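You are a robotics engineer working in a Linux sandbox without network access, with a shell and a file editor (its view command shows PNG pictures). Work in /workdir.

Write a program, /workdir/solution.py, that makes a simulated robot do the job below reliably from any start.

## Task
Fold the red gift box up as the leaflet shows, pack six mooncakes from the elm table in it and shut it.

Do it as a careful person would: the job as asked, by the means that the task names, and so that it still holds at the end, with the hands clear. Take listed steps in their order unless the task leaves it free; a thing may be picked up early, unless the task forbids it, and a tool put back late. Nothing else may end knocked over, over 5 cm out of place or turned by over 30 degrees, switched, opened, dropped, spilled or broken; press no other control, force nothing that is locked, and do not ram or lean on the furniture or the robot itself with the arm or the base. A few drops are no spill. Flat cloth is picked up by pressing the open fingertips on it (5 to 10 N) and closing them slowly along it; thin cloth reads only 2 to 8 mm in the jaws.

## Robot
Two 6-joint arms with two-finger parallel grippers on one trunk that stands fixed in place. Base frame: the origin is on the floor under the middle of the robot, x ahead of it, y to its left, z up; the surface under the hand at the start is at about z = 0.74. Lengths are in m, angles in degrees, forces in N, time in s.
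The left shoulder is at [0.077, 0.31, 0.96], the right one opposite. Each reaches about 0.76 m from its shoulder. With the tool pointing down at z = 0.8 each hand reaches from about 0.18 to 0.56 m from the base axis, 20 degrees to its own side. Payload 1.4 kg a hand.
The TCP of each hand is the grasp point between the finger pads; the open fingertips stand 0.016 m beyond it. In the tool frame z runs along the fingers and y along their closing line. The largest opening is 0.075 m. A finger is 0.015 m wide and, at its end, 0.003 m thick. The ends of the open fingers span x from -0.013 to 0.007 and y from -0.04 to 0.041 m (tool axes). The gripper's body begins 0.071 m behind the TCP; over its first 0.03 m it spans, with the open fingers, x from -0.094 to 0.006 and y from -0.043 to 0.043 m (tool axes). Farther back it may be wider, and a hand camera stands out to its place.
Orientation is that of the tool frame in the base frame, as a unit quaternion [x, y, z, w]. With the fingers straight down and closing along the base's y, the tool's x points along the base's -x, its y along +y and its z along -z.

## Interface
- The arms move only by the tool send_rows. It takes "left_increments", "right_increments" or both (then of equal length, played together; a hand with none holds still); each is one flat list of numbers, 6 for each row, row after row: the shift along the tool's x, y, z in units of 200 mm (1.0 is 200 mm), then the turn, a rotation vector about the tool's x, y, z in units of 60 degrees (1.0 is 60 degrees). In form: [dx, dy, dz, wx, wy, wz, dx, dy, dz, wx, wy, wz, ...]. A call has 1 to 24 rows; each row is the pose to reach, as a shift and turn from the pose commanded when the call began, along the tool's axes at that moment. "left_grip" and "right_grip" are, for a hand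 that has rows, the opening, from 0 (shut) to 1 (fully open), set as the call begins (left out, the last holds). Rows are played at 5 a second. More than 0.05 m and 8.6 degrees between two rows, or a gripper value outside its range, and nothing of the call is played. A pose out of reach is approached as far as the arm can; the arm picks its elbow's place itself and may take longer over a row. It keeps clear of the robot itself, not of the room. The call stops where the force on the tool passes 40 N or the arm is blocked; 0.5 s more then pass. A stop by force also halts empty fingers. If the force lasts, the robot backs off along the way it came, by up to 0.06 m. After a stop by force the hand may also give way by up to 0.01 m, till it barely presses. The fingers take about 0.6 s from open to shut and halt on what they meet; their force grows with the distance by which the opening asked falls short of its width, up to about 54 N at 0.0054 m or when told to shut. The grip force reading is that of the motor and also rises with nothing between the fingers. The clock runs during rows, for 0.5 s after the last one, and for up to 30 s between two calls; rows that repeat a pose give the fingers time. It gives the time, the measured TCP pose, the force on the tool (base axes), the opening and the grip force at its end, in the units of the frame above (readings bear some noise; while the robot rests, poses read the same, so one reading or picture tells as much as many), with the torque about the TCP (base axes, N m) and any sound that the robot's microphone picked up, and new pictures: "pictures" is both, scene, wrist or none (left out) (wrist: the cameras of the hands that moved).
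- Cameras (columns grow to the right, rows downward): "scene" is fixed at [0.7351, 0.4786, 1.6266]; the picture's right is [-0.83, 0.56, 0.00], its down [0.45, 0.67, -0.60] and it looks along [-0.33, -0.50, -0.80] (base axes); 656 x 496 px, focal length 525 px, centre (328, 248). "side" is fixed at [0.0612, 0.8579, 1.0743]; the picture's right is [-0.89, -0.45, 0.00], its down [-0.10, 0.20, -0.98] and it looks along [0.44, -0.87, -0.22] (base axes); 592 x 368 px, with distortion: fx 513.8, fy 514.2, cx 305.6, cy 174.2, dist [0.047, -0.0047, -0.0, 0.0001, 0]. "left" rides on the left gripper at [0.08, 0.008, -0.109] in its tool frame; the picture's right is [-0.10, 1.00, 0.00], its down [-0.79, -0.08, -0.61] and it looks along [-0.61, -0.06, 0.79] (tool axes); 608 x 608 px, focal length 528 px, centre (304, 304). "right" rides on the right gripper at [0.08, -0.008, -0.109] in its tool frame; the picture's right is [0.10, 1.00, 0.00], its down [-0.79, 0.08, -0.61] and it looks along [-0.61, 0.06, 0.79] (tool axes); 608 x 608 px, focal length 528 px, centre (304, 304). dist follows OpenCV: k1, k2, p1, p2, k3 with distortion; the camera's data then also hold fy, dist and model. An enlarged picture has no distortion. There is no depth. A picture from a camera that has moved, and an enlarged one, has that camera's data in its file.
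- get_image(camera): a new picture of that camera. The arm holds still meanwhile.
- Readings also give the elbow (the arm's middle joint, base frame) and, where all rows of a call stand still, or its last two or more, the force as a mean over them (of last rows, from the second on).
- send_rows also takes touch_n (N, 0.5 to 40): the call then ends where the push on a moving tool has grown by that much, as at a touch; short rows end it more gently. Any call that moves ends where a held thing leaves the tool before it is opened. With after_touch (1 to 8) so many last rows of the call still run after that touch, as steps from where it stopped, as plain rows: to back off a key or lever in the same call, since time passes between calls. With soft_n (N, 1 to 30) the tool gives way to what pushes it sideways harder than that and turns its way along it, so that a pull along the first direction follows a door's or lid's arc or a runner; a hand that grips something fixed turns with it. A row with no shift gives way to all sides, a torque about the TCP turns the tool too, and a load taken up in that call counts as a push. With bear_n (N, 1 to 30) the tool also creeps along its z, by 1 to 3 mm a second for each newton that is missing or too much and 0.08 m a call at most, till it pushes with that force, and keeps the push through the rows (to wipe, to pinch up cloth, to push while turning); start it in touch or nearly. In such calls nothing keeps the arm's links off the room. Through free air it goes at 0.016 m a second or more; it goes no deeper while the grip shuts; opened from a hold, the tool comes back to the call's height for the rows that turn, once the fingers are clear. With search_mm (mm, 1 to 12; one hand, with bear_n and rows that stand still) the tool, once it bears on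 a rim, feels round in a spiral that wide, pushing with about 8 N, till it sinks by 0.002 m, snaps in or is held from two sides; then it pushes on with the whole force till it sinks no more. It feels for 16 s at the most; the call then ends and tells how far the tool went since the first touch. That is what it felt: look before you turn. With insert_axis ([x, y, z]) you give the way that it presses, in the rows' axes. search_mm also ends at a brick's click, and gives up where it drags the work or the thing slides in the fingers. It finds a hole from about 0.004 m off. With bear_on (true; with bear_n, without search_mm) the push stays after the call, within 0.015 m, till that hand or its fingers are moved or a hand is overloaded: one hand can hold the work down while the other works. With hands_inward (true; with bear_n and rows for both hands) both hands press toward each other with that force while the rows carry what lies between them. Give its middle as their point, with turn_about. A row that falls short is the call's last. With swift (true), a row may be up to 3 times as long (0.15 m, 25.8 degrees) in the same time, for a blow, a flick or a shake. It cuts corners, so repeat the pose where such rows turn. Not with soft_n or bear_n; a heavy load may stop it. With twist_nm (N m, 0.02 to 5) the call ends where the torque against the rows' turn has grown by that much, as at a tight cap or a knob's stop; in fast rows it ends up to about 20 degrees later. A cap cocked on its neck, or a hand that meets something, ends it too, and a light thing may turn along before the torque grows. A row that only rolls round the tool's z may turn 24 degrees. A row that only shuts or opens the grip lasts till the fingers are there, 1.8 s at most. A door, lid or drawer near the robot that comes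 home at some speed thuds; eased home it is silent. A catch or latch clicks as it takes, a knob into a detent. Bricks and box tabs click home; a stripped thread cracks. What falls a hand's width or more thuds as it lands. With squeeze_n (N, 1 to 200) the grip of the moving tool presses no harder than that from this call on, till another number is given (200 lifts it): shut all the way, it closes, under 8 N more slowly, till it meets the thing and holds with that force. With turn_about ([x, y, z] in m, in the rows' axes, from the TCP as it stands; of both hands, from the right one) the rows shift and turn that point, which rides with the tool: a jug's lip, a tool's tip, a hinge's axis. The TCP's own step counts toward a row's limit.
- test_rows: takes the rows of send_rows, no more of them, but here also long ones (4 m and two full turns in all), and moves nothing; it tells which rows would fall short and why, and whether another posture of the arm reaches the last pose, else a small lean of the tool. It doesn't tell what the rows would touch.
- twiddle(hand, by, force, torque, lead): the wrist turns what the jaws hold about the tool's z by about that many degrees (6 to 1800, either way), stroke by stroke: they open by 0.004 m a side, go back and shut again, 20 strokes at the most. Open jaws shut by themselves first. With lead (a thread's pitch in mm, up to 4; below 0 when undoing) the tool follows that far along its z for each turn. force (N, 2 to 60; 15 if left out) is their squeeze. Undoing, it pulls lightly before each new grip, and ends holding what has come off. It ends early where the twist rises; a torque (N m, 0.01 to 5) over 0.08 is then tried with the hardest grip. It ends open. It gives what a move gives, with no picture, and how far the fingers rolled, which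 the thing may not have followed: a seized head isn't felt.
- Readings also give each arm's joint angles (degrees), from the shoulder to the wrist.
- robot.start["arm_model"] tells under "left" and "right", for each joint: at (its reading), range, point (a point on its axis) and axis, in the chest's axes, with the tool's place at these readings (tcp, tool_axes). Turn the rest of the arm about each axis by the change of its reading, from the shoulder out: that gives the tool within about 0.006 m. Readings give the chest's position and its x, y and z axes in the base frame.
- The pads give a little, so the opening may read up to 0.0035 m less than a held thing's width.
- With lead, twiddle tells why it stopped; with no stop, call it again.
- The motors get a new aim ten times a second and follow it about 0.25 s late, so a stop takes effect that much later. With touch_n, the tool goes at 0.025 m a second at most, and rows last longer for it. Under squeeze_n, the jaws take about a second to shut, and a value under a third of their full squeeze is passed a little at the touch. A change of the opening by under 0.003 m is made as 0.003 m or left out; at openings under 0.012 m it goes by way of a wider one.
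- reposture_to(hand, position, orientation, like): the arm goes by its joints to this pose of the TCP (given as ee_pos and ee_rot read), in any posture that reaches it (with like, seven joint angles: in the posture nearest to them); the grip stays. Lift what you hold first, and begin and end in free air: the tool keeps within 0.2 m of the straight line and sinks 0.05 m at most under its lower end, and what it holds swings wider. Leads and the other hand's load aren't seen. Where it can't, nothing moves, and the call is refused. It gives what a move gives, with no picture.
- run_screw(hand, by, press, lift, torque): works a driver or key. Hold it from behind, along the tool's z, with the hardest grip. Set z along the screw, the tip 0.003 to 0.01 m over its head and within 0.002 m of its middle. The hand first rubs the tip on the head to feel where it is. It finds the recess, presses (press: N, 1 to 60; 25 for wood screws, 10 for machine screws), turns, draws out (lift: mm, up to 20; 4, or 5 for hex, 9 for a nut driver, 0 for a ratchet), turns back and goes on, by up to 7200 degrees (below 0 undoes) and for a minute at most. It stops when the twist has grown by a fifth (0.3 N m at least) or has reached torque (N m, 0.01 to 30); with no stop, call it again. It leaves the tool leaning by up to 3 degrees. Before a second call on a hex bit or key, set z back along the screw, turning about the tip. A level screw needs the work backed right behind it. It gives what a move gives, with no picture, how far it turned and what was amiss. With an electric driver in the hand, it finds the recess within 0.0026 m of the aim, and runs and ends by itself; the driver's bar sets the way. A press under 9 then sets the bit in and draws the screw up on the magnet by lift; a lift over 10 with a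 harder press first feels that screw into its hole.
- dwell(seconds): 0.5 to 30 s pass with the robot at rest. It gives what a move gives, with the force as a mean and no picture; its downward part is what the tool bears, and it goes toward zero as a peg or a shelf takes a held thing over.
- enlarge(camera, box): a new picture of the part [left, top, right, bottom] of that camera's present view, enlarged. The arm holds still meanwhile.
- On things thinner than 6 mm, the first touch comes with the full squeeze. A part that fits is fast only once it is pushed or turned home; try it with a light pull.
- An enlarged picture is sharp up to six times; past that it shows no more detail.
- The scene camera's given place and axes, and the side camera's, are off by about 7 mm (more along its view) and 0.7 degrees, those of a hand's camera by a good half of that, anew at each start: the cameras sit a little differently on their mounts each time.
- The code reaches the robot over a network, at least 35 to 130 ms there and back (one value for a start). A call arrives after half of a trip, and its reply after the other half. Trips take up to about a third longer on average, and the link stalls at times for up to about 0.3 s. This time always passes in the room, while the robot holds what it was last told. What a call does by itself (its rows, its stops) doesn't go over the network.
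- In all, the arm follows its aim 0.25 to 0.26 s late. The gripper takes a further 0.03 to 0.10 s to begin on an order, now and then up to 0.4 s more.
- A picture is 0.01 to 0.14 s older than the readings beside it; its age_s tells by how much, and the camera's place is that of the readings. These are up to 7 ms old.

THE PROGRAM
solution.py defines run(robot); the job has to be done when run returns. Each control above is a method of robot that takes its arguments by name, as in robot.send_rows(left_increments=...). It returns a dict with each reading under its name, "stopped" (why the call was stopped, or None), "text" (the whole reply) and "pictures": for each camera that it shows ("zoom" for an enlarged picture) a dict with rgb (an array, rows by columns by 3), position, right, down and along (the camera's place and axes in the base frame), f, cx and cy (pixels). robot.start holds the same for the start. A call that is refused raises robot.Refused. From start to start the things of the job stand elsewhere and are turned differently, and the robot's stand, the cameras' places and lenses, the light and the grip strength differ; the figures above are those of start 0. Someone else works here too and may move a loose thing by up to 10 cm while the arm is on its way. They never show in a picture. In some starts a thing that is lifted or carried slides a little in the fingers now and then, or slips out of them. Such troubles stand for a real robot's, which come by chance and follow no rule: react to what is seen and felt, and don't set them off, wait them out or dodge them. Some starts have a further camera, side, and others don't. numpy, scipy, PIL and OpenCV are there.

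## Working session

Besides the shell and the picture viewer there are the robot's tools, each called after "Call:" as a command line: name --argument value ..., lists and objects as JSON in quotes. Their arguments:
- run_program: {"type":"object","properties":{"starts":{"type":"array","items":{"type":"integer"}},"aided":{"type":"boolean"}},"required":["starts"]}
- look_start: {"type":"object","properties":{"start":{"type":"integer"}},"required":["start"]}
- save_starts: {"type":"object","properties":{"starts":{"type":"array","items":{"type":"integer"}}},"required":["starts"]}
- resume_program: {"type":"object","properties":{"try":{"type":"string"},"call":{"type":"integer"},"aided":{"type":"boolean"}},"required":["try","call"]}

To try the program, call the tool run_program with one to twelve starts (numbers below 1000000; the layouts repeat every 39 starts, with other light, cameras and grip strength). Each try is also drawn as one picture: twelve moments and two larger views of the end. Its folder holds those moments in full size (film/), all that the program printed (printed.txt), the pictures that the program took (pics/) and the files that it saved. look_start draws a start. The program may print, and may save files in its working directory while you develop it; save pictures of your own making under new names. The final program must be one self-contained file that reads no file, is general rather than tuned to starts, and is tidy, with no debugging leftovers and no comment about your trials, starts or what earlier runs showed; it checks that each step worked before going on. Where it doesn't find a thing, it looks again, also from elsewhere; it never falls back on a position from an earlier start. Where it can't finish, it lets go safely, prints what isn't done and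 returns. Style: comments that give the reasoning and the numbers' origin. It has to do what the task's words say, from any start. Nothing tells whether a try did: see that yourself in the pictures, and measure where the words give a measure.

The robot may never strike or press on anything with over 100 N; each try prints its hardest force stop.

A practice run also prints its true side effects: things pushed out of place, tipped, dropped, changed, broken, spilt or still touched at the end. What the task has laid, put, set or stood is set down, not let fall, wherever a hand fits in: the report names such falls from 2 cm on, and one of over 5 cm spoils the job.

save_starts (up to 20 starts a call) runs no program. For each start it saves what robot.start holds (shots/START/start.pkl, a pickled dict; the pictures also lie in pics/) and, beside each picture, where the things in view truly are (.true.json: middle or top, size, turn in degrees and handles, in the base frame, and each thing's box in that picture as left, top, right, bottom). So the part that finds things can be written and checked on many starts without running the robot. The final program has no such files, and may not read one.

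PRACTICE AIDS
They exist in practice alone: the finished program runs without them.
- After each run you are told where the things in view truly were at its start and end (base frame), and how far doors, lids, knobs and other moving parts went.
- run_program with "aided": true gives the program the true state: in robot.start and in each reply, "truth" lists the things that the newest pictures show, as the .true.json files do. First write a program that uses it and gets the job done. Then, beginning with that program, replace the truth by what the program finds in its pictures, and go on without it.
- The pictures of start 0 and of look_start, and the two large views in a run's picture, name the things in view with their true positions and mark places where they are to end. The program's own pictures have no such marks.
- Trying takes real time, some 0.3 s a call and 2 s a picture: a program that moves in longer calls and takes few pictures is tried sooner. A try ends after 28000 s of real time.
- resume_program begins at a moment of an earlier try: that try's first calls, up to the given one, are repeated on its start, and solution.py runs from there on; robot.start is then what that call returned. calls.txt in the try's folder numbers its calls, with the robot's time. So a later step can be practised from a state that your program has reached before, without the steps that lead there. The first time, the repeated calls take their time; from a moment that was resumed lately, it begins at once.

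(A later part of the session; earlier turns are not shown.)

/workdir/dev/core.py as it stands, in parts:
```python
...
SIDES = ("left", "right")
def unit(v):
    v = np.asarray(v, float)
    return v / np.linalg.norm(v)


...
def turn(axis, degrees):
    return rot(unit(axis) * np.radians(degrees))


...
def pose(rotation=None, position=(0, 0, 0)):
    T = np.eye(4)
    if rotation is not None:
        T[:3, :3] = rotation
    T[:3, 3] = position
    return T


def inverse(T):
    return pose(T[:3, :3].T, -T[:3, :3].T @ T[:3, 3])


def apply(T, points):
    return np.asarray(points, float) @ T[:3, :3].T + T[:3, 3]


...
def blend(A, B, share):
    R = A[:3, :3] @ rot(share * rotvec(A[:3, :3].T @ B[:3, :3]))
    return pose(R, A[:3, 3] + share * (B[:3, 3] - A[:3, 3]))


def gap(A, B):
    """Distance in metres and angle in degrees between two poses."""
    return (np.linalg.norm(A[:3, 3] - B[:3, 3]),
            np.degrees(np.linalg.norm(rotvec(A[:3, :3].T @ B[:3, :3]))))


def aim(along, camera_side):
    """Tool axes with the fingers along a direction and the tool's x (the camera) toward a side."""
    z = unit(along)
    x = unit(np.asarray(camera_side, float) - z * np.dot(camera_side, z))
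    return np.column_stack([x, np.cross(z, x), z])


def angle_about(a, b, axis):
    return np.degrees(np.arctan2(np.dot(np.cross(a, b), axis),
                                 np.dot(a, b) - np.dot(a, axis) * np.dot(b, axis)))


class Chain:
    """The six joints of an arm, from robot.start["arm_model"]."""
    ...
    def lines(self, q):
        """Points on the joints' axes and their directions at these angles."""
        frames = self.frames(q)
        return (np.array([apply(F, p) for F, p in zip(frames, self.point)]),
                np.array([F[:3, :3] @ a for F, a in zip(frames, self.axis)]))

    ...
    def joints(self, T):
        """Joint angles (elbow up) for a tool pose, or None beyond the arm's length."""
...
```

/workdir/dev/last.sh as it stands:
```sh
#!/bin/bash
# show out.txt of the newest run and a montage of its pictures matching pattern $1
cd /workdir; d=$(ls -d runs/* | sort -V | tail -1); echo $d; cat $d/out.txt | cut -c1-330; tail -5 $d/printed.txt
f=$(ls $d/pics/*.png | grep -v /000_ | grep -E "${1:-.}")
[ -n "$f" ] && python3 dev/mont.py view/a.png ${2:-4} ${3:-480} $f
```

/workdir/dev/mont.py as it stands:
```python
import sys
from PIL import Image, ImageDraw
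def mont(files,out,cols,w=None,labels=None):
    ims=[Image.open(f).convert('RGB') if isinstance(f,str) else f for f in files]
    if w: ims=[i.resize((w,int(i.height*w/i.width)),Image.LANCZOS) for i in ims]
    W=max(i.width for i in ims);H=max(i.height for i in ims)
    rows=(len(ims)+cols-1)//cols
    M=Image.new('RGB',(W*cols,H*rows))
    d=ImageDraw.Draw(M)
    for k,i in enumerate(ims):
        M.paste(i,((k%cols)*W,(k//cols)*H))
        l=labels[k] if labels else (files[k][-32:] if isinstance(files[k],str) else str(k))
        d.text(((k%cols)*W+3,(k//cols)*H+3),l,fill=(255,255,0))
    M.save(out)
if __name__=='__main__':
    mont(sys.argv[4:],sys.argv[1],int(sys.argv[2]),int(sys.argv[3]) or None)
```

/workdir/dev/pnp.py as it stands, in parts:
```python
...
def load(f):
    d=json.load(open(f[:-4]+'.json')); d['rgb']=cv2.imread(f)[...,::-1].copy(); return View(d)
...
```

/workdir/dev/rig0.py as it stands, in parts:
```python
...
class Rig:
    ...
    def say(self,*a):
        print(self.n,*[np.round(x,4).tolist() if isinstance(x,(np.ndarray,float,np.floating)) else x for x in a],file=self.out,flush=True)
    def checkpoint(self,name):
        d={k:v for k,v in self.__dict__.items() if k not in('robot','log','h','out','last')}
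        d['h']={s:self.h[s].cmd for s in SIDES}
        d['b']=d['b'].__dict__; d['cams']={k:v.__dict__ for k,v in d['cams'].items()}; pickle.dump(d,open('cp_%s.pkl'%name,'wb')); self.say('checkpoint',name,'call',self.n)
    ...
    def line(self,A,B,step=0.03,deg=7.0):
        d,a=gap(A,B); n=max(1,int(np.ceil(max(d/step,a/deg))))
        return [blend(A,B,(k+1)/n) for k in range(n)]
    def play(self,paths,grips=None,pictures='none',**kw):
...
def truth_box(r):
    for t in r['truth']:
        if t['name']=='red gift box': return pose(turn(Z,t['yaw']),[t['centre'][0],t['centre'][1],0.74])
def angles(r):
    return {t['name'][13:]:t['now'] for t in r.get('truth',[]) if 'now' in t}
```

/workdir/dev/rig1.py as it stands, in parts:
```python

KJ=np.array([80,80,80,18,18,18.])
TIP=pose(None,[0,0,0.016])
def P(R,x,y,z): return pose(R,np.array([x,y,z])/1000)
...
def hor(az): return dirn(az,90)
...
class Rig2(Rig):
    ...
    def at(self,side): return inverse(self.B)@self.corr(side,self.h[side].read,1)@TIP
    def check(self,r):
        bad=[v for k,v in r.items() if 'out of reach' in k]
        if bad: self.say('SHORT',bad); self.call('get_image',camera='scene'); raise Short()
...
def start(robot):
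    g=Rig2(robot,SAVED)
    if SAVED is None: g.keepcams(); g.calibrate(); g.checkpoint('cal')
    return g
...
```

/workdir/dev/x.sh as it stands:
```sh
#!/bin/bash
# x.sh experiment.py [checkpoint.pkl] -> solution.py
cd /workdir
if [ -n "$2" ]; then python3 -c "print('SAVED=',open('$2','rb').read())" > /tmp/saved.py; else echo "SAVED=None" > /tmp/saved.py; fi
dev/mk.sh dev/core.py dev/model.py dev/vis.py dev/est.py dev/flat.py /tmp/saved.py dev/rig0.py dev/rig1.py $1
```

```bash
cd /workdir/dev; cat vis.py est.py flat.py e9.py e10.py e11.py e12.py; ls ../runs; ls ../start0/pics
```

```text
# The blank in its own frame (m): origin under the middle of the floor panel, y toward the lid.
CARD = 0.0027
HALF_OUTLINE = np.array([
    (0, 285.6), (75.5, 285.6), (87, 253.1), (92.5, 253.1), (92.5, 245.9), (125, 233.5), (125, 157.4),
    (117.9, 143.5), (110.7, 132.9), (101.9, 124.4), (96.9, 122.1), (92.6, 121.1), (92.6, 115.3),
    (96.4, 115.3), (96.4, 70.7), (99.9, 70.7), (99.9, 118.8), (125.6, 118.8), (135.6, 98.9),
    (135.6, 70.7), (137.5, 70.7), (137.5, -70.7), (135.6, -70.7), (135.6, -104.8), (125.7, -124.8),
    (100, -124.8), (100, -70.7), (97.9, -70.7), (97.9, -117), (94.1, -117), (90.9, -162),
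    (70.6, -162), (69.1, -164.9), (37.4, -164.9), (35.9, -162), (0, -162)]) / 1000
HALF_SLOT = np.array([(35, -65.9), (35, -70.7), (71.5, -70.7), (71.5, -65.9), (35, -65.9)]) / 1000


def redness(rgb):
    """log(R B / G^2): about 1.2 on the card, 0 on grey, below 0 on wood and pastry."""
    c = np.log(cv2.GaussianBlur(rgb.astype(np.float32), (0, 0), 0.8) + 6)
    return c[..., 0] + c[..., 2] - 2 * c[..., 1]


def sample(image, pixels):
    p = np.asarray(pixels, np.float32)
    flat = p.reshape(-1, p.shape[-2], 2) if p.ndim > 2 else p[None]
    out = cv2.remap(image, flat[..., 0], flat[..., 1], cv2.INTER_LINEAR, borderMode=cv2.BORDER_REPLICATE)
    return out.reshape(p.shape[:-1] + image.shape[2:])


def outline_points(spacing=0.004):
    pts, out, seg = [], [], []
    k = 0
    for line in (HALF_OUTLINE, HALF_SLOT):
        for a, b in zip(line[:-1], line[1:]):
            length = np.linalg.norm(b - a)
            n = int(length / spacing)
            d = (b - a) / length
            for s in (np.arange(n) + 0.5) / max(n, 1):
                for m in (1, -1):
                    p = a + s * (b - a)
                    pts.append((m * p[0], p[1], CARD)); out.append((-m * d[1], d[0], 0)); seg.append(k)
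            k += 1
    return np.array(pts), np.array(out), np.array(seg)


def finger_apex(view, guess):
    """The pixel of a fingertip's top in a hand picture, near a guess; None where it isn't clear."""
    red = cv2.GaussianBlur(view.rgb[..., 0].astype(np.float32), (0, 0), 0.7)
    u, v = np.round(guess).astype(int)
    left, top = u - 55, v - 45
    patch = cv2.resize(red[top:v + 60, left:u + 55], None, fx=4, fy=4, interpolation=cv2.INTER_LINEAR)
    dark, bright = np.percentile(patch[-80:], 8), np.percentile(patch[:160], 10)
    if bright < 1.5 * dark + 15:
        return None
    _, labels, stats, _ = cv2.connectedComponentsWithStats((patch < (dark + bright) / 2).astype(np.uint8))
    rows, columns = np.nonzero(labels == 1 + stats[1:, cv2.CC_STAT_AREA].argmax())
    first = rows.min()
    cap = (rows >= first + 16) & (rows < first + 32)
    if first == 0 or not cap.any() or not 24 < cap.sum() / 16 < 80:
        return None
    # The cap's area gives its top more finely than its first row does.
    height = np.count_nonzero(rows < first + 24) / (cap.sum() / 16)
    return np.array([left + (columns[cap].mean() + 0.5) / 4 - 0.5, top + (first + 24 - height) / 4 - 0.5])


# ---------------------------------------------------------------------------------------------
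# What the robot knows: one Gaussian over the arms' errors, the cameras' mounts and the box.

APEX = np.array([4.8, 2.0, 16.0]) * MM   # a shut finger's top as its camera sees it, tool axes


class Belief:
    def __init__(self):
        spreads = {"scene": [0.008, 0.008, 0.015, 0.012, 0.012, 0.012],
                   "box": [0.1, 0.1, 0.0005, 0.001, 0.001, 0.5],
                   "folds": [0.002] * len(CREASES)}
        for side in SIDES:
            spreads[side, "zero"] = np.radians([0.7] * 6)
            spreads[side, "sag"] = np.radians([0, 0.04, 0.05, 0.15, 0.15, 0])
            spreads[side, "play"] = np.radians([0.15, 0.2, 0.15, 0.2, 0.25, 0.25])
            spreads[side, "mount"] = [0.004, 0.004, 0.008, 0.007, 0.007, 0.007]
        ends = np.cumsum([len(v) for v in spreads.values()])
        self.part = {k: np.arange(e - len(v), e) for (k, v), e in zip(spreads.items(), ends)}
        self.spread = np.concatenate(list(spreads.values())) + 1e-7
        self.x = np.zeros(ends[-1])
        self.P = np.diag(self.spread ** 2)
        for side in SIDES:
            self[side, "sag"] = np.radians([0, 0.04, 0.05, 0.12, 0.1, 0])

    def __getitem__(self, key):
        return self.x[self.part[key]]

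    def __setitem__(self, key, value):
        self.x[self.part[key]] = value

    def forget(self, index, spread):
        self.P[index, :] = self.P[:, index] = 0
        self.P[index, index] = np.square(spread)

    def loosen(self, index, spread):
        self.P[index, index] += np.square(spread)

    def box(self):
        b = self["box"]
        return pose(rot([b[3], b[4], 0]) @ rot(b[5] * Z), b[:3])

    def folds(self):
        return dict(zip(CREASES, np.degrees(self["folds"])))

    def crease(self, name):
        return self.part["folds"][CREASES.index(name)]

    def joint_errors(self, hand, q):
        side = hand.side
        return np.degrees(self[side, "zero"] + self[side, "play"]
                          + self[side, "sag"] * hand.chain.weight_torques(q))

    def camera(self, view):
        """A picture's true camera pose, and each unknown's effect on it as (index, v, w) twists."""
        if view.hand is None:
            key, T, twists = "scene", view.T @ nudge(self["scene"]), []
        else:
            side, chain = view.hand.side, view.hand.chain
            key, q = (side, "mount"), view.q + self.joint_errors(view.hand, view.q)
            T = chain.forward(q) @ view.mount @ nudge(self[key])
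            load = chain.weight_torques(view.q)
            twists = [(self.part[side, name][j], gain * np.cross(p, a), gain * a)
                      for j, (p, a) in enumerate(zip(*chain.lines(q)))
                      for name, gain in (("zero", 1), ("play", 1), ("sag", load[j]))]
        for k, a in enumerate(T[:3, :3].T):
            twists += [(self.part[key][k], a, 0 * a), (self.part[key][k + 3], np.cross(T[:3, 3], a), a)]
        return T, twists

    def solve(self, measure, prior, rounds=3):
        """Gauss-Newton from the present mean; measure() gives weighted residuals and slopes."""
        information = np.linalg.inv(self.P / np.outer(self.spread, self.spread))
        for _ in range(rounds):
            r, J = measure()
            J = J * self.spread
            H = information + J.T @ J
            self.x = self.x - self.spread * np.linalg.solve(H, J.T @ r + information @ ((self.x - prior) / self.spread))
        return np.linalg.inv(H) * np.outer(self.spread, self.spread)

    def see_fingertips(self, view):
        """Tie the hand's camera to the fingers by the pixels of their open tips."""
        key = (view.hand.side, "mount")
        tips = np.array([APEX * [1, s, 1] + s * view.width / 2 * Y for s in (1, -1)])
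        found = [finger_apex(view, p) for p in view.project(tips, view.mount @ nudge(self[key]))]
        if found[0] is None or found[1] is None:
            return False

        def residuals(six):
            return (view.project(tips, view.mount @ nudge(six)) - found).ravel() / 0.6

        def measure():
            J = np.zeros((4, len(self.x)))
            r = residuals(self[key])
            J[:, self.part[key]] = np.array([residuals(self[key] + 1e-6 * e) - r for e in np.eye(6)]).T / 1e-6
            return r, J

        prior = self.x.copy()
        P = self.solve(measure, prior)
        if np.abs(residuals(self[key])).max() > 2.5:
            self.x = prior
            return False
        self.P = P
        return True

    def slopes(self, view, points, panels, normals):
        """Pixels of points of the blank, and how each unknown moves them along image normals."""
        T, twists = self.camera(view)
        B, placed = self.box(), fold(self.folds())
        motions = np.array([B @ placed[name] for name in NAMES])
        world = np.einsum("nij,nj->ni", motions[panels, :3, :3], points) + motions[panels, :3, 3]
        local = apply(inverse(T), world)
        depth = np.maximum(local[:, 2:], 1e-3)
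        g = np.hstack([normals, -(normals * local[:, :2]).sum(1, keepdims=True) / depth]) * view.f / depth
        g = g @ T[:3, :3].T
        moment = np.cross(world, g)
        J = np.zeros((len(points), len(self.x)))
        for index, v, w in twists:
            J[:, index] = -(g @ v + moment @ w)
        J[:, self.part["box"]] = np.hstack([g, np.cross(world - B[:3, 3], g)])
        for name in CREASES:
            _, point, axis, _ = PANELS[name]
            M = motions[NAMES.index(name)]
            carried = np.array([name in lineage(other) for other in NAMES])[panels]
            J[:, self.crease(name)] = carried * (np.cross(world - apply(M, point), g) @ (M[:3, :3] @ axis))
        return view.project(world, T), J


def finger_mask(belief, view):
    m = np.zeros(view.rgb.shape[:2], np.uint8)
    if view.hand is not None:
        C = view.mount @ nudge(belief[view.hand.side, "mount"])
        for s in (1, -1):
            pts = np.array([(7, -1, 18), (7, 6, 18), (-10, -1, 18), (-10, 6, 18), (8, -1, -60), (8, 28, -60), (-94, -1, -55), (-94, 28, -55)]) * MM
            pts = (pts + Y * view.width / 2) * [1, s, 1]
            cv2.fillConvexPoly(m, cv2.convexHull(view.project(pts, C).astype(np.int32)), 1)
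        m[int(view.project([0.012, 0, -0.05], C)[1]):] = 1
    return m


def see_flat(belief, view, ranges=(24, 12, 8, 5, 3, 2)):
    red, mask = redness(view.rgb), finger_mask(belief, view)
    prior = belief.x.copy()
    size = np.array(view.rgb.shape[1::-1])
    pts = EDGE_AT + CARD * Z
    for reach in ranges:
        T, _ = belief.camera(view)
        placed = fold(belief.folds()); B = belief.box()
        M = np.array([B @ placed[n] for n in NAMES])[EDGE_PANEL]
        at = lambda q: view.project(np.einsum("nij,nj->ni", M[:, :3, :3], q) + M[:, :3, 3], T)
        p = at(pts); t = at(pts + np.cross(EDGE_OUT, Z) * MM) - p
        n = np.stack([-t[:, 1], t[:, 0]], 1) / np.linalg.norm(t, axis=1)[:, None]
        n *= np.sign(((at(pts + EDGE_OUT * MM) - p) * n).sum(1))[:, None]
        s = np.arange(-reach - 2, reach + 2.01, 0.5)
        px = np.clip(p[:, None] + n[:, None] * s[None, :, None], -10, 1000)
        pr, mk = sample(red, px), sample(mask, px)
        g = (pr[:, :-8] - pr[:, 8:]) * (mk[:, :-8] == 0) * (mk[:, 8:] == 0) * (pr[:, :-8] > 0.6)
        k, val = g.argmax(1), g.max(1)
        ok = (p > 5).all(1) & (p < size - 5).all(1) & (val > 0.45) & (sample(mask, np.clip(p, -10, 1000)) == 0)
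        w = np.clip(g - val[:, None] * 0.6, 0, None) * (abs(np.arange(g.shape[1])[None] - k[:, None]) < 6)
        e = (p + n * ((w * s[4:-4]).sum(1) / (w.sum(1) + 1e-9))[:, None])[ok]
        if ok.sum() < 10:
            belief.x = prior
            return 0, 9
        def measure():
            q, J = belief.slopes(view, pts[ok], EDGE_PANEL[ok], n[ok])
            r = ((q - e) * n[ok]).sum(1)
            w = 1 / (max(1.5, reach / 3) * np.sqrt(1 + (r / max(0.7, reach / 3)) ** 2))
            measure.r = r
            return r * w, J * w[:, None]
        P = belief.solve(measure, prior)
    belief.P = P
    return int(ok.sum()), float(np.median(abs(measure.r)))
def work(g):
    R0=aim(unit([0,0.15,-1]),hor(270)); sgn=np.sign(R0[0,1])
    XA=72; d=96.4-XA
    def F(al,w,z=0):
        R=turn(-Y,al)@R0
        return P(R,XA,-15,4.5+z)@pose(None,[0,sgn*w/2000,0])
    A=lambda w:np.array([0,-sgn*w/2000,0])
    g.mv('left',F(-2.4,72,100),F(-2.4,72,30),grip=72/75,quiet=True)
    g.mv('left',F(-2.4,72,4),quiet=True)
    g.push('left',F(-2.4,72),(0,0,-5))
    g.push('left',F(-2.4,72,-2),(0,0,-28),off=-A(10))
    g.checkpoint('a')
    g.push('left',F(-2.4,65.5,-2),(-5,0,-28),off=A(0),grip=0.5,squeeze_n=22,hold=3)
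    for al in (2,6,10,14,18,22,26):
        th=np.radians(al+2.4)
        w=d*np.cos(th)+np.sqrt(41**2-(d*np.sin(th))**2)
        g.push('left',F(al,w,-2),(-5,0,-28),off=A(w),hold=0,pictures='wrist' if al in(14,26) else 'none')
    g.checkpoint('b')
    g.push('left',F(10,72,3),(0,0,0),grip=1,hold=3)
    g.mv('left',F(0,75,60),hold=3,pictures='both')
def lift(g,tilt,lean,f,top,rows,follow=0.5):
    R0=aim(unit([-np.tan(np.radians(lean)),np.tan(np.radians(tilt)),-1]),hor(270)); sgn=np.sign(R0[0,1])
    off=np.array([0,sgn*0.0375,0])
    def F(x,z,a=0): return P(turn(-Y,a)@R0,x,-45,z)@pose(None,-off)
    g.mv('left',F(146,60),F(146,7),grip=1,quiet=True)
    g.push('left',F(145,1),(0,0,-3),off=off)
    z0=(g.at('left')@pose(None,off))[2,3]*1000
    g.push('left',F(137.5,z0),(-3,0,-3),off=off)
    g.push('left',F(137.5,z0),(-f,0,-3),off=off,hold=0)
    path=[]
    for a in np.linspace(0,top,rows+1)[1:]:
        r=np.radians(a); t=3.5; ff=f*max(0.3,1-a/50)
        path.append(g.w('left',F(96.4+41*np.cos(r),z0+41*np.sin(r),a*follow),(-ff*np.cos(r)-t*np.sin(r),0,-ff*np.sin(r)+t*np.cos(r)),off))
    r=g.play({'left':path},pictures='wrist'); g.check(r); g.rep('left',r,F(96.4+41*np.cos(np.radians(a)),z0+41*np.sin(np.radians(a)),a*follow))
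    r=g.mv('left',F(150,45),hold=1,pictures='wrist')
    return angles(r).get('right side',0)
def work(g):
    RH=aim(dirn(255,38),hor(75))
    H=lambda z:P(RH,-35,40,z)
    g.mv('right',H(60),grip=0.0,quiet=True); g.mv('right',H(10),quiet=True); g.push('right',H(5),(0,0,-4)); g.push('right',H(5),(2,0,-17))
    g.checkpoint('a')
    for cfg in ((0,2,10,32,4),(0,-3,10,32,4),(0,2,16,32,4),(-8,2,10,32,3)):
        s=lift(g,*cfg); g.say('RESULT',cfg,s)
        if s>6: break
    g.checkpoint('b')
def work(g):
    R0=aim(dirn(90,2),hor(0)); sgn=np.sign(R0[1,1]); off=np.array([0,-sgn*0.0375,0])
    def F(y,z,a=0): return P(turn(-X,a)@R0,0,y,z)@pose(None,-off)
    z0=(g.at('left')@pose(None,off))[2,3]*1000
    f=9
    g.push('left',F(-162,z0,0),(0,f,-3),off=off,hold=0)
    for a in (5,10,15,20,25,30,36,42):
        r=np.radians(a); t=min(1.0,a/15); ff=f if a<30 else 6
        T=F(-74-88*np.cos(r),z0+88*np.sin(r),min(a*0.95,30))
        r=g.push('left',T,(0,ff*np.cos(r)-t*np.sin(r),-ff*np.sin(r)+t*np.cos(r)),off=off,hold=0,pictures='both' if a in (30,42) else 'none')
    g.checkpoint('b')
    g.mv('left',F(-150,70,30),F(-180,70,30),hold=1,pictures='both')
    g.mv('left',F(-180,70,30),hold=20)
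    g.checkpoint('c')
def work(g):
    R0=aim(unit([0,0.15,-1]),hor(270))
    g.push('left',P(turn(-Y,10)@R0,107,-15,14),(0,0,0),grip=1,hold=3)
    r=g.mv('left',P(R0,109,-15,64),P(R0,120,-100,100),hold=1,pictures='both',grip=0)
    g.B=truth_box(r)
    RH=aim(dirn(255,42),hor(75))
    H=lambda z:P(RH,-50,20,z)
    g.mv('right',H(60),grip=0.0,quiet=True); g.mv('right',H(10),quiet=True); g.push('right',H(5),(0,0,-4)); g.push('right',H(5),(2,0,-20))
    R=aim(unit([-0.3,0.5,-1]),hor(270))
    F=lambda x,z:P(R,x,-35,z)
    g.mv('left',F(155,60),F(150,3),quiet=True)
    g.checkpoint('a')
    g.push('left',F(141,2),(-4,0,0))
    def tip(a):
        r=np.radians(a); return 96.4+41*np.cos(r)+4, 41*np.sin(r)-(5 if a<30 else 10)
    last=10
    for top in (45,60,75,90,105,120,135):
        path=[]
        for a in np.arange(last,top+1,5):
            r=np.radians(a); v=5; f=max(0,12-a/4)
            path.append(g.w('left',F(*tip(a)),(-f*np.cos(r)-v*np.sin(r),0,min(0,-f*np.sin(r)+v*np.cos(r)))))
        r=g.play({'left':g.line(g.h['left'].cmd,path[0],0.01)+path+path[-1:]},pictures='wrist'); g.check(r); g.rep('left',r,F(*tip(top)))
        last=top-25; x,z=tip(last)
        r=g.mv('left',F(x+10,max(z-3,3)),step=0.01,hold=1)
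    g.mv('left',F(x+10,z),hold=22,pictures='both')
    g.checkpoint('b')
003_start1
004_start1
005_start1
006_start3
007_start3
008_start3
009_start32
010_start32
011_start32
012_start32
013_start32
014_start32
015_start32
016_start32
017_start32
018_start32
019_start32
020_start32
021_start32
022_start32
023_start32
024_start32
025_start32
026_start32
000_left.json
000_left.png
000_right.json
000_right.png
000_scene.json
000_scene.png
000_side.json
000_side.png
```

View /workdir/start0/pics/000_scene.png

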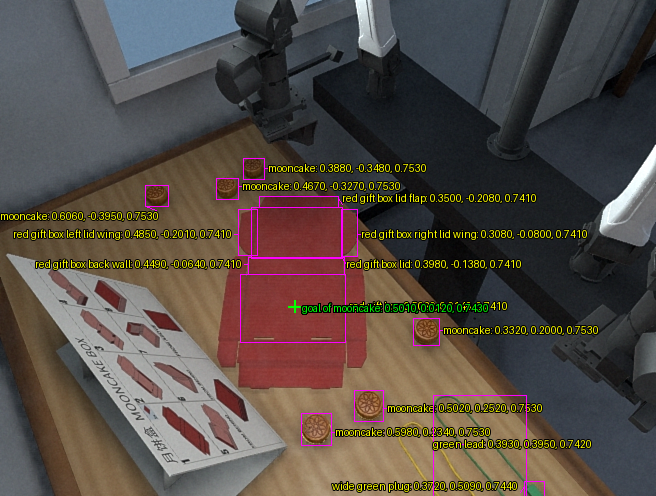

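```bash
cd /workdir; sed -i 's/KJ=np.array(\[80,80,80,18,18,18.\])/KJ=np.array([80,80,80,10,10,10.])/' dev/rig1.py; cut -c1-250 runs/022_start32/out.txt | head -14; python3 - <<'E'
import json,glob
for s in (32,):
    for f in glob.glob(f'shots/{s}/pics/*scene.true.json'):
        for t in json.load(open(f)) if isinstance(json.load(open(f)),list) else json.load(open(f)).get('things',[]):
            print({k:v for k,v in t.items() if k not in('box',)})
E
```

```text
19 l [0, -125, 1] err [1.6, 4.4, 0.9] F [0.5, -7.2, 0.3] M [0.06, -0.0, 0.09] rot [0.4, -0.2, -0.5] w 75.0 0.2  box [0, 1] 0 0
21 l [0, -124, 4] err [1.5, 4.0, 0.2] F [0.1, -5.8, 0.3] M [-0.03, 0.05, 0.05] rot [-0.3, 0.1, -0.6] w 75.0 0.3 {'wall top': 1, 'front wall': 1} box [0, 1] 0 0
23 l [0, -124, 7] err [1.4, 3.8, 0.8] F [0.3, -7.0, -0.3] M [-0.08, 0.05, 0.04] rot [-0.4, 0.1, -1.2] w 75.0 0.1 {'wall top': 2, 'inner wall': 1, 'front wall': 4} box [0, 1] 0 0
25 l [0, -124, 11] err [1.7, 3.9, 1.3] F [0.7, -6.0, -0.7] M [-0.07, 0.02, 0.04] rot [-0.4, -0.0, -1.2] w 75.0 0.2 {'wall top': 4, 'inner wall': 3, 'front wall': 6} box [0, 1] 0 0
27 l [0, -123, 14] err [1.6, 3.9, 1.5] F [0.8, -6.1, -0.5] M [-0.04, 0.05, 0.02] rot [-0.2, 0.1, -1.0] w 75.0 0.0 {'wall top': 5, 'inner wall': 4, 'front wall': 8} box [0, 1] 0 0
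29 l [0, -122, 18] err [1.8, 4.0, 1.8] F [4.0, -6.8, 0.8] M [0.01, 0.02, 0.04] rot [-0.1, 0.2, -1.2] w 75.0 0.2 {'wall top': 6, 'inner wall': 5, 'front wall': 10} box [0, 1] 0 0
31 l [0, -121, 21] err [1.4, 4.3, 2.2] F [-1.5, -5.0, -0.2] M [-0.05, -0.01, -0.01] rot [0.0, -0.1, -0.8] w 75.0 0.0 {'wall top': 8, 'inner wall': 6, 'front wall': 12} box [0, 1] 0 0
33 l [0, -120, 25] err [1.7, 3.9, 0.9] F [3.3, -8.5, -0.2] M [0.04, 0.03, -0.07] rot [0.1, 0.0, -0.7] w 75.0 0.1 {'inner wall': 7, 'wall top': 9, 'front wall': 13} box [0, 1] 0 0
35 l [0, -117, 29] err [-2.7, 30.7, 2.8] F [1.5, -0.2, 0.1] M [-0.05, -0.01, -0.04] rot [4.6, 1.8, -1.7] w 75.0 0.0  box [0, 1] 0 0
37 l [0, -115, 33] err [-3.8, 31.4, -2.8] F [3.3, -2.1, 0.6] M [-0.0, -0.02, -0.06] rot [5.7, 1.6, -0.5] w 75.0 0.1  box [0, 1] 0 0
{'name': 'red gift box', 'centre': [0.422, 0.037, 0.741], 'size': [0.193, 0.148, 0.003], 'yaw': -179.0, 'tilt': 0, 'foot_top_z': [0.74, 0.743]}
{'name': 'mooncake', 'centre': [0.487, -0.297, 0.753], 'size': [0.048, 0.048, 0.026], 'yaw': -10.0, 'tilt': 0, 'foot_top_z': [0.74, 0.766]}
{'name': 'red gift box inside', 'top': [0.422, 0.035, 0.743], 'size': [0.166, 0.111], 'yaw': -179.0}
{'name': 'mooncake', 'centre': [0.638, -0.2, 0.753], 'size': [0.048, 0.048, 0.026], 'yaw': 44.0, 'tilt': 0, 'foot_top_z': [0.74, 0.766]}
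{'name': 'mooncake', 'centre': [0.501, 0.286, 0.753], 'size': [0.048, 0.048, 0.026], 'yaw': -73.0, 'tilt': 0, 'foot_top_z': [0.74, 0.766]}
{'name': 'mooncake', 'centre': [0.642, 0.145, 0.753], 'size': [0.048, 0.048, 0.026], 'yaw': 20.0, 'tilt': 0, 'foot_top_z': [0.74, 0.766]}
{'name': 'mooncake', 'centre': [0.407, -0.313, 0.753], 'size': [0.048, 0.048, 0.026], 'yaw': -39.0, 'tilt': 0, 'foot_top_z': [0.74, 0.766]}
{'name': 'mooncake', 'centre': [0.353, 0.274, 0.753], 'size': [0.048, 0.048, 0.026], 'yaw': -104.0, 'tilt': 0, 'foot_top_z': [0.74, 0.766]}
{'name': 'red gift box right lid wing', 'centre': [0.317, -0.152, 0.741], 'handles': [[0.308, -0.161, 0.741]], 'moves': 'turns', 'axis': [-0.02, 1.0, 0.0], 'pivot': [0.333, -0.149, 0.741], 'now': 0.0, 'shut_open': [90.0, 0.0]}
{'name': 'red gift box right back ear', 'centre': [0.306, -0.059, 0.741], 'handles': [[0.311, -0.076, 0.741]], 'moves': 'turns', 'axis': [-1.0, -0.02, 0.0], 'pivot': [0.305, -0.036, 0.741], 'now': 0.0, 'shut_open': [90.0, 0.0]}
{'name': 'red gift box lid', 'centre': [0.425, -0.147, 0.741], 'moves': 'turns', 'axis': [-1.0, -0.02, 0.0], 'pivot': [0.424, -0.078, 0.741], 'now': 0.0, 'shut_open': [90.0, 0.0]}
{'name': 'red gift box back wall', 'centre': [0.423, -0.058, 0.741], 'moves': 'turns', 'axis': [-1.0, -0.02, 0.0], 'pivot': [0.423, -0.037, 0.741], 'now': -0.0, 'shut_open': [90.0, 0.0]}
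{'name': 'red gift box right side', 'centre': [0.305, 0.035, 0.741], 'moves': 'turns', 'axis': [-0.02, 1.0, 0.0], 'pivot': [0.325, 0.035, 0.741], 'now': 0.0, 'shut_open': [90.0, 0.0]}
{'name': 'red gift box lid flap', 'centre': [0.426, -0.233, 0.741], 'handles': [[0.426, -0.241, 0.741]], 'moves': 'turns', 'axis': [-1.0, -0.02, 0.0], 'pivot': [0.426, -0.216, 0.741], 'now': 0.0, 'shut_open': [90.0, 0.0]}
{'name': 'green lead', 'centre': [0.393, 0.445, 0.742], 'corners': [[0.414, 0.54, 0.744], [0.372, 0.538, 0.744], [0.375, 0.366, 0.742], [0.408, 0.364, 0.742]], 'top_z': 0.745}
{'name': 'wide green plug', 'centre': [0.372, 0.559, 0.744], 'size': [0.009, 0.016, 0.046], 'yaw': -107.0, 'tilt': 90, 'foot_top_z': [0.74, 0.749]}
```

```bash
cd /workdir; cat >> dev/rig1.py <<'E'
def both(g,paths,tag='',**kw):
    """paths: side -> list of (T,F,off) in box frame"""
    P_={}
    for s,p in paths.items():
        A=g.h[s].cmd; out=[]
        for T,F,off in p:
            W=g.w(s,T,F,off); out+=g.line(A,W,kw.get('step',0.02),6); A=W
        P_[s]=out
    kw.pop('step',None)
    hold=kw.pop('hold',0); n=max(len(p) for p in P_.values())
    for s,p in P_.items():
        if len(p)<n:
            q=[g.h[s].cmd]+p; P_[s]=[blend(q[min(int(u),len(p)-1)],q[min(int(u),len(p)-1)+1],u-min(int(u),len(p)-1)) for u in np.linspace(0,len(p),n+1)[1:]]
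        P_[s]=P_[s]+P_[s][-1:]*hold
    r=g.play(P_,**kw); g.check(r)
    o=[tag]
    for s,p in paths.items():
        a=g.at(s); T=p[-1][0]
        o+=[s[0],'err',((a-T)[:3,3]*1000).round().astype(int),'F',est_force(g,s).round().astype(int)]
    tb=truth_box(r) if 'truth' in r else None
    if tb is not None: o+=['box',((inverse(g.B)@tb)[:2,3]*1000).round().astype(int),round(angle_about(g.B[:3,0],tb[:3,0],Z))]+[(round(t['centre'][2]*1000-741),t['tilt']) for t in r['truth'] if t['name']=='red gift box']
    g.say(*o,short(angles(r)))
    return r
def short(a): return ' '.join('%s=%d'%(''.join(w[0] for w in k.split()) if ' ' in k else k,round(v)) for k,v in sorted(a.items()) if abs(v)>0.5)
def est_force(g,s):
    h=g.h[s]; c=h.chain; q=c.joints(h.read); p,a=c.lines(q); J=np.cross(a,apply(h.read,TIP[:3,3])-p)
    w=1/np.array([.5,.5,.5,.1,.1,.1]); tau=KJ*np.radians(c.joints(h.cmd)-q)
    return g.B[:3,:3].T@np.linalg.lstsq(J*w[:,None],tau*w,rcond=None)[0]
E
cat > dev/e13.py <<'E'
def work(g):
    cfg={'left':(-1,-5,45),'right':(1,5,-10)}
    def T(side,x,z,psi):
        s,y,tilt=cfg[side]; t=np.radians(tilt)
        R=aim([0,np.sin(t),-np.cos(t)],[0,-np.sign(tilt),0]); R=turn(-s*Y,psi)@R
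        off=np.array([0.004,np.sign(R[0,1]*s)*0.0375,0])
        return P(R,s*x,y,z)@pose(None,-off),off
    def row(side,x,z,psi,fx=0,fz=0):
        t,off=T(side,x,z,psi); return t,(cfg[side][0]*fx,0,fz),off
    both(g,{s:[row(s,148,90,-4)] for s in SIDES},step=0.04,grips={s:1 for s in SIDES})
    both(g,{s:[row(s,148,8,-4)] for s in SIDES},pictures='scene')
    both(g,{s:[row(s,146,1,-4,0,-4)] for s in SIDES},'down')
    z0={s:(g.at(s)@pose(None,T(s,0,0,0)[1]))[2,3]*1000 for s in SIDES}; g.say(z0)
    both(g,{s:[row(s,137.5,z0[s],-4,-5,-4)] for s in SIDES},'in',step=0.005)
    g.checkpoint('a')
    H=22
    both(g,{s:[row(s,137.5,z0[s],-4,-H,-4)] for s in SIDES},'squeeze',step=0.008,pictures='both')
    for a in (5,10,15,20,25,30,35,40,45,50):
        r=np.radians(a); V=min(0.3*a,6.5)
        both(g,{s:[row(s,96.4+41*np.cos(r),z0[s]+41*np.sin(r),-4+0.5*a,-H*np.cos(r)-V*np.sin(r),-H*np.sin(r)+V*np.cos(r))] for s in SIDES},a,step=0.005)
    g.checkpoint('b')
    both(g,{s:[row(s,135,30,10),row(s,150,50,10)] for s in SIDES},'off',pictures='scene')
E
dev/x.sh dev/e13.py runs/009_start32/cp_cal.pkl
```

```text
(no output)
```

Call:
resume_program --try "009_start32" --call 10 --aided true

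```text
start 32: the program ran to its end; ended at 49 s after 7 calls; force stops 0; side effects: cake box is still touched; picture: runs/027_start32/film.png
truly, at the start (base frame, m): red gift box middle [0.422, 0.037, 0.741], turned -179.0 degrees; mooncake middle [0.487, -0.297, 0.753], turned -10.0 degrees; red gift box inside top [0.422, 0.035, 0.743], turned -179.0 degrees; mooncake middle [0.638, -0.2, 0.753], turned 44.0 degrees; mooncake middle [0.501, 0.286, 0.753], turned -73.0 degrees; mooncake middle [0.642, 0.145, 0.753], turned 20.0 degrees; mooncake middle [0.407, -0.313, 0.753], turned -39.0 degrees; mooncake middle [0.353, 0.274, 0.753], turned -104.0 degrees; red gift box right lid wing middle [0.317, -0.152, 0.741], turned to 0.0 degrees (shut 90.0, open 0.0); red gift box right back ear middle [0.306, -0.059, 0.741], turned to 0.0 degrees (shut 90.0, open 0.0); red gift box lid middle [0.425, -0.147, 0.741], turned to 0.0 degrees (shut 90.0, open 0.0); red gift box back wall middle [0.423, -0.058, 0.741], turned to -0.0 degrees (shut 90.0, open 0.0); red gift box right side middle [0.305, 0.035, 0.741], turned to 0.0 degrees (shut 90.0, open 0.0); red gift box lid flap middle [0.426, -0.233, 0.741], turned to 0.0 degrees (shut 90.0, open 0.0); green lead middle [0.393, 0.445, 0.742]; wide green plug middle [0.372, 0.559, 0.744], turned -107.0 degrees
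truly, at the end (base frame, m): red gift box middle [0.401, 0.022, 0.741], turned -172.0 degrees; mooncake middle [0.487, -0.297, 0.753], turned -10.0 degrees; red gift box inside top [0.401, 0.02, 0.743], turned -172.0 degrees; mooncake middle [0.638, -0.2, 0.753], turned 44.0 degrees; mooncake middle [0.501, 0.286, 0.753], turned -73.0 degrees; mooncake middle [0.642, 0.145, 0.753], turned 20.0 degrees; mooncake middle [0.407, -0.313, 0.753], turned -39.0 degrees; mooncake middle [0.353, 0.274, 0.753], turned -104.0 degrees; red gift box left side middle [0.517, 0.037, 0.742], turned to 0.0 degrees (shut 90.0, open 0.0); red gift box front wall middle [0.389, 0.116, 0.742], turned to 0.0 degrees (shut 90.0, open 0.0); red gift box left front ear middle [0.504, 0.133, 0.742], turned to 0.9 degrees (shut 90.0, open 0.0); red gift box right side middle [0.285, 0.006, 0.742], turned to 0.0 degrees (shut 90.0, open 0.0); red gift box wall top middle [0.385, 0.139, 0.742], turned to -0.0 degrees (shut 90.0, open 0.0); red gift box back wall middle [0.413, -0.072, 0.741], turned to -0.0 degrees (shut 90.0, open 0.0); red gift box left back ear middle [0.529, -0.056, 0.742], turned to 0.8 degrees (shut 90.0, open 0.0); red gift box right front ear middle [0.272, 0.102, 0.742], turned to 0.0 degrees (shut 90.0, open 0.0)
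truly, parts that move: red gift box right lid wing turns from 90 (shut) to 0 (open) degrees: 0 at the start, 0 to 0 on the way, 0 at the end; red gift box right back ear turns from 90 (shut) to 0 (open) degrees: 0 at the start, 0 to 0 on the way, 0 at the end; red gift box lid turns from 90 (shut) to 0 (open) degrees: 0 at the start, 0 to 0 on the way, 0 at the end; red gift box back wall turns from 90 (shut) to 0 (open) degrees: -0 at the start, -0 to -0 on the way, -0 at the end; red gift box right side turns from 90 (shut) to 0 (open) degrees: 0 at the start, 0 to 0.1 on the way, 0 at the end; red gift box lid flap turns from 90 (shut) to 0 (open) degrees: 0 at the start, 0 to 0 on the way, 0 at the end; red gift box right front ear turns from 90 (shut) to 0 (open) degrees: 0 at the start, 0 to 0 on the way, 0 at the end; red gift box left side turns from 90 (shut) to 0 (open) degrees: 0 at the start, 0 to 0 on the way, 0 at the end
```

```bash
cd /workdir; dev/last.sh . 3 520
```

```text
runs/027_start32
11  l err [-1, -4, 3] F [0, 1, -1] r err [-1, 1, 3] F [0, 0, -1] box [0, 1] 0 (0, 0) 
12  l err [-1, 0, 4] F [0, 1, -1] r err [1, -2, 3] F [0, 0, -1] box [0, 1] 0 (0, 0) 
13 down l err [2, -3, 2] F [0, 1, -5] r err [3, 1, 4] F [-1, 0, -6] box [0, 1] 0 (0, 0) 
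13 {'left': np.float64(1.8594028483798486), 'right': np.float64(4.858738258367435)}
14 in l err [4, -2, -1] F [5, 0, -4] r err [-3, 2, 1] F [-5, -1, -4] box [-2, 1] 0 (1, 0) 
14 checkpoint a call 14
15 STOPPED stopped in row 12 (left hand): the arm was blocked (hand on something outside); the commanded pose is now the measured one
15 squeeze l err [-6, -1, 1] F [0, 0, 0] r err [3, 6, 1] F [0, 0, 0] box [1, 2] 0 (1, 0) 
16 SHORT ['row 22 (row 22: the arm would meet the other arm; short by 0.005 m and 1.0 degrees)']
```

```bash
cd /workdir; cat > /tmp/a.py <<'E'
import sys,pickle; sys.path.insert(0,'dev')
from core import *
np.set_printoptions(precision=1,suppress=True,linewidth=200)
L=pickle.load(open('runs/027_start32/log.pkl','rb'))
s0=pickle.load(open('shots/32/start.pkl','rb')); chest=pose(np.array(s0['chest axes']).T,s0['chest position'])
ch={s:Chain(s0['arm_model'][s],chest) for s in SIDES}
for e in L[2:5]:
    print(e['n'],len(e['kw'].get('left_increments',[]))//6,e['r']['time'])
    for s in SIDES:
        print('  ',s,ch[s].joints(e['cmd'][s])-ch[s].joints(e['read'][s]),gap(e['cmd'][s],e['read'][s]),e['q'][s])
print(L[4]['r']['text'][:600])
E
python3 /tmp/a.py
```

```text
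13 2 37.9
   left [ 0.1  1.9  0.9  0.7  1.4 -0.2] (np.float64(0.027595468608952022), np.float64(3.717025788473974)) [ 19.   63.1  63.3  38.5  47.  -64. ]
   right [-0.3  1.7  0.4 -1.   0.1 -0.4] (np.float64(0.014072225614362633), np.float64(1.0911548936981614)) [ 55.6  43.6  95.2  31.   88.3 -33.9]
14 10 40.6
   left [ 1.2  2.5  1.5  7.7 -0.3  1.6] (np.float64(0.059384135144687294), np.float64(12.840431012279156)) [ 19.3  60.9  68.4  35.1  46.6 -63.8]
   right [-1.2  0.6 -0.1 -5.   3.2 -1.3] (np.float64(0.02740732267728596), np.float64(5.711872200230336)) [ 54.4  44.6  93.   32.   89.3 -35.2]
15 16 43.6
   left [ 4.1  4.8  6.4 29.9 -9.9  6.8] (np.float64(0.18527771617028385), np.float64(46.994206123026665)) [ 19.6  61.   67.4  34.4  48.2 -64.4]
   right [ -5.1  -0.4  -3.9 -20.5  18.5  -7.1] (np.float64(0.15082841216518553), np.float64(31.338047859390038)) [ 54.3  44.1  93.8  32.5  88.4 -34.3]
time: 43.6
left_ee_pos: [0.5307, 0.0459, 0.763]
left_ee_rot: [0.658, 0.651, -0.273, 0.264]
left_ft_force: [-1.1, -0.1, 0.4]
left_wrist_torque: [0.03, -0.09, -0.03]
left_width: 0.075
left_grasp_force: 0.0
left_joint angles: [19.6, 61.0, 0.0, 67.4, 34.4, 48.2, -64.4]
left_elbow: [0.296, 0.216, 1.0879]
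right_ee_pos: [0.3193, 0.0266, 0.7642]
right_ee_rot: [-0.696, 0.713, 0.028, 0.08]
right_ft_force: [-0.7, 0.5, -0.5]
right_wrist_torque: [-0.01, 0.06, 0.0]
right_width: 0.075
right_grasp_force: 0.0
right_joint angles: [54.3, 44.1, 0.0, 93.8, 32.5, 88.4, -34.3]
right_elbow: [0.1789, -0.135, 1.149]
le
```

```bash
cd /workdir
cat > dev/e14.py <<'E'
def work(g):
    R0=aim(unit([0,0.15,-1]),hor(270)); sgn=np.sign(R0[0,1])
    def F(al,w,z=0,XA=72):
        R=turn(-Y,al)@R0
        return P(R,XA,-15,4.5+z)@pose(None,[0,sgn*w/2000,0])
    A=lambda w:np.array([0,-sgn*w/2000,0])
    m=lambda T,Fo=(0,0,0),off=(0,0,0),tag='',**kw: both(g,{'left':[(T,Fo,off)]},tag,**kw)
    m(F(10,72,3),grips={'left':1},hold=3,squeeze_n=200)
    r=m(F(0,75,60),pictures='both'); g.B=truth_box(r)
    XA=74;d=96.4-XA
    m(F(-2.4,74,4,XA),grips={'left':74/75})
    m(F(-2.4,74,-1,XA),(0,0,-22),-A(10),'press',step=0.008)
    m(F(-2.4,64,-2,XA),(-2,0,-22),A(0),'squeeze',grips={'left':0.3},squeeze_n=15,hold=3)
    g.checkpoint('a')
    for al in (2,6,10,14,18,22,26,30):
        th=np.radians(al+2.4+6)
        w=d*np.cos(th)+np.sqrt(41**2-(d*np.sin(th))**2)
        m(F(al,w,-2,XA),(-2,0,-22),A(w),(al,round(g.h['left'].width*1000),round(w)),step=0.008,pictures='wrist' if al in(14,30) else 'none')
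    m(F(10,72,5),grips={'left':1},hold=3,squeeze_n=200,tag='open')
    r=m(F(0,75,60),pictures='both',tag='free')
    m(F(0,75,60),hold=20,tag='later')
    g.checkpoint('b')
E
dev/x.sh dev/e14.py runs/025_start32/cp_b.pkl
```

```text
(no output)
```

Call:
resume_program --try "025_start32" --call 22 --aided true

```text
start 32: the program ran to its end; ended at 76 s after 16 calls; force stops 0; side effects: none; picture: runs/028_start32/film.png
truly, at the start (base frame, m): red gift box middle [0.422, 0.037, 0.741], turned -179.0 degrees; mooncake middle [0.487, -0.297, 0.753], turned -10.0 degrees; red gift box inside top [0.422, 0.035, 0.743], turned -179.0 degrees; mooncake middle [0.638, -0.2, 0.753], turned 44.0 degrees; mooncake middle [0.501, 0.286, 0.753], turned -73.0 degrees; mooncake middle [0.642, 0.145, 0.753], turned 20.0 degrees; mooncake middle [0.407, -0.313, 0.753], turned -39.0 degrees; mooncake middle [0.353, 0.274, 0.753], turned -104.0 degrees; red gift box right lid wing middle [0.317, -0.152, 0.741], turned to 0.0 degrees (shut 90.0, open 0.0); red gift box right back ear middle [0.306, -0.059, 0.741], turned to 0.0 degrees (shut 90.0, open 0.0); red gift box lid middle [0.425, -0.147, 0.741], turned to 0.0 degrees (shut 90.0, open 0.0); red gift box back wall middle [0.423, -0.058, 0.741], turned to -0.0 degrees (shut 90.0, open 0.0); red gift box right side middle [0.305, 0.035, 0.741], turned to 0.0 degrees (shut 90.0, open 0.0); red gift box lid flap middle [0.426, -0.233, 0.741], turned to 0.0 degrees (shut 90.0, open 0.0); green lead middle [0.393, 0.445, 0.742]; wide green plug middle [0.372, 0.559, 0.744], turned -107.0 degrees
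truly, at the end (base frame, m): red gift box middle [0.431, 0.035, 0.742], turned 179.0 degrees; mooncake middle [0.487, -0.297, 0.753], turned -10.0 degrees; red gift box inside top [0.431, 0.033, 0.743], turned 179.0 degrees; mooncake middle [0.638, -0.2, 0.753], turned 44.0 degrees; mooncake middle [0.501, 0.286, 0.753], turned -73.0 degrees; mooncake middle [0.642, 0.145, 0.753], turned 20.0 degrees; mooncake middle [0.407, -0.313, 0.753], turned -39.0 degrees; mooncake middle [0.353, 0.274, 0.753], turned -104.0 degrees; red gift box right side middle [0.315, 0.037, 0.748], turned to 17.1 degrees (shut 90.0, open 0.0); red gift box right front ear middle [0.316, 0.133, 0.748], turned to 0.0 degrees (shut 90.0, open 0.0); red gift box right back ear middle [0.314, -0.057, 0.747], turned to 0.0 degrees (shut 90.0, open 0.0); red gift box front wall middle [0.432, 0.13, 0.742], turned to 0.1 degrees (shut 90.0, open 0.0); red gift box wall top middle [0.433, 0.154, 0.742], turned to -0.0 degrees (shut 90.0, open 0.0); red gift box back wall middle [0.43, -0.06, 0.742], turned to 0.0 degrees (shut 90.0, open 0.0); red gift box inner wall middle [0.433, 0.177, 0.742], turned to -0.0 degrees (shut 90.0, open 0.0); red gift box right lid wing middle [0.321, -0.151, 0.742], turned to 0.0 degrees (shut 90.0, open 0.0)
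truly, parts that move: red gift box right lid wing turns from 90 (shut) to 0 (open) degrees: 0 at the start, 0 to 0 on the way, 0 at the end; red gift box right back ear turns from 90 (shut) to 0 (open) degrees: 0 at the start, 0 to 0 on the way, 0 at the end; red gift box lid turns from 90 (shut) to 0 (open) degrees: 0 at the start, 0 to 0 on the way, 0 at the end; red gift box back wall turns from 90 (shut) to 0 (open) degrees: -0 at the start, -0 to -0 on the way, 0 at the end; red gift box right side turns from 90 (shut) to 0 (open) degrees: 0 at the start, 0 to 45.9 on the way, 17.1 at the end; red gift box lid flap turns from 90 (shut) to 0 (open) degrees: 0 at the start, 0 to 0 on the way, 0 at the end; red gift box right front ear turns from 90 (shut) to 0 (open) degrees: 0 at the start, 0 to 0 on the way, 0 at the end; red gift box front wall turns from 90 (shut) to 0 (open) degrees: 0 at the start, 0 to 0.1 on the way, 0.1 at the end
```

```bash
cd /workdir; dev/last.sh . 3 520
```

```text
runs/028_start32
23  l err [6, -3, 0] F [-1, 0, 0] box [-4, 2] -1 (1, 0) rs=9
24  l err [-3, 0, -1] F [0, 0, 0] box [-4, 2] -1 (1, 0) rs=9
25  l err [-1, 1, 3] F [0, 0, -2] box [0, 0] 0 (1, 0) rs=9
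26 press l err [5, -4, 1] F [-1, 0, -23] box [0, 0] 0 (0, 0) rs=9
27 squeeze l err [5, -5, 1] F [-2, 0, -24] box [2, 0] 0 (0, 0) rs=10
27 checkpoint a call 27
28 (2, 61, 63) l err [6, -4, 1] F [1, 1, -23] box [2, 0] 0 (0, 0) rs=16
29 (6, 61, 62) l err [5, -5, 1] F [1, 1, -23] box [2, 0] 0 (0, 0) rs=22
30 (10, 60, 62) l err [5, -5, 1] F [1, 0, -22] box [2, 0] 0 (0, 0) rs=28
31 (14, 58, 61) l err [7, -5, 0] F [0, 0, -22] box [2, 0] 0 (0, 0) rs=34
32 (18, 53, 60) l err [11, -6, -1] F [0, 0, -21] box [2, 0] 0 (0, 0) rs=37
33 (22, 45, 59) l err [15, -6, -2] F [-1, 0, -20] box [2, 0] 0 (0, 0) rs=38
34 (26, 38, 57) l err [16, -6, -3] F [-1, 0, -19] box [2, 0] 0 (0, 0) rs=42
35 (30, 37, 56) l err [16, -6, -4] F [-2, 0, -19] box [2, 0] 0 (0, 0) rs=46
36 open l err [5, -2, 0] F [-1, 0, 0] box [-5, 1] -1 (1, 0) rs=17
37 free l err [-1, 0, 1] F [0, 0, -1] box [-5, 1] -1 (1, 0) rs=17
38 later l err [0, 0, 1] F [0, 0, 0] box [-5, 1] -1 (1, 0) rs=17
38 checkpoint b call 38
```

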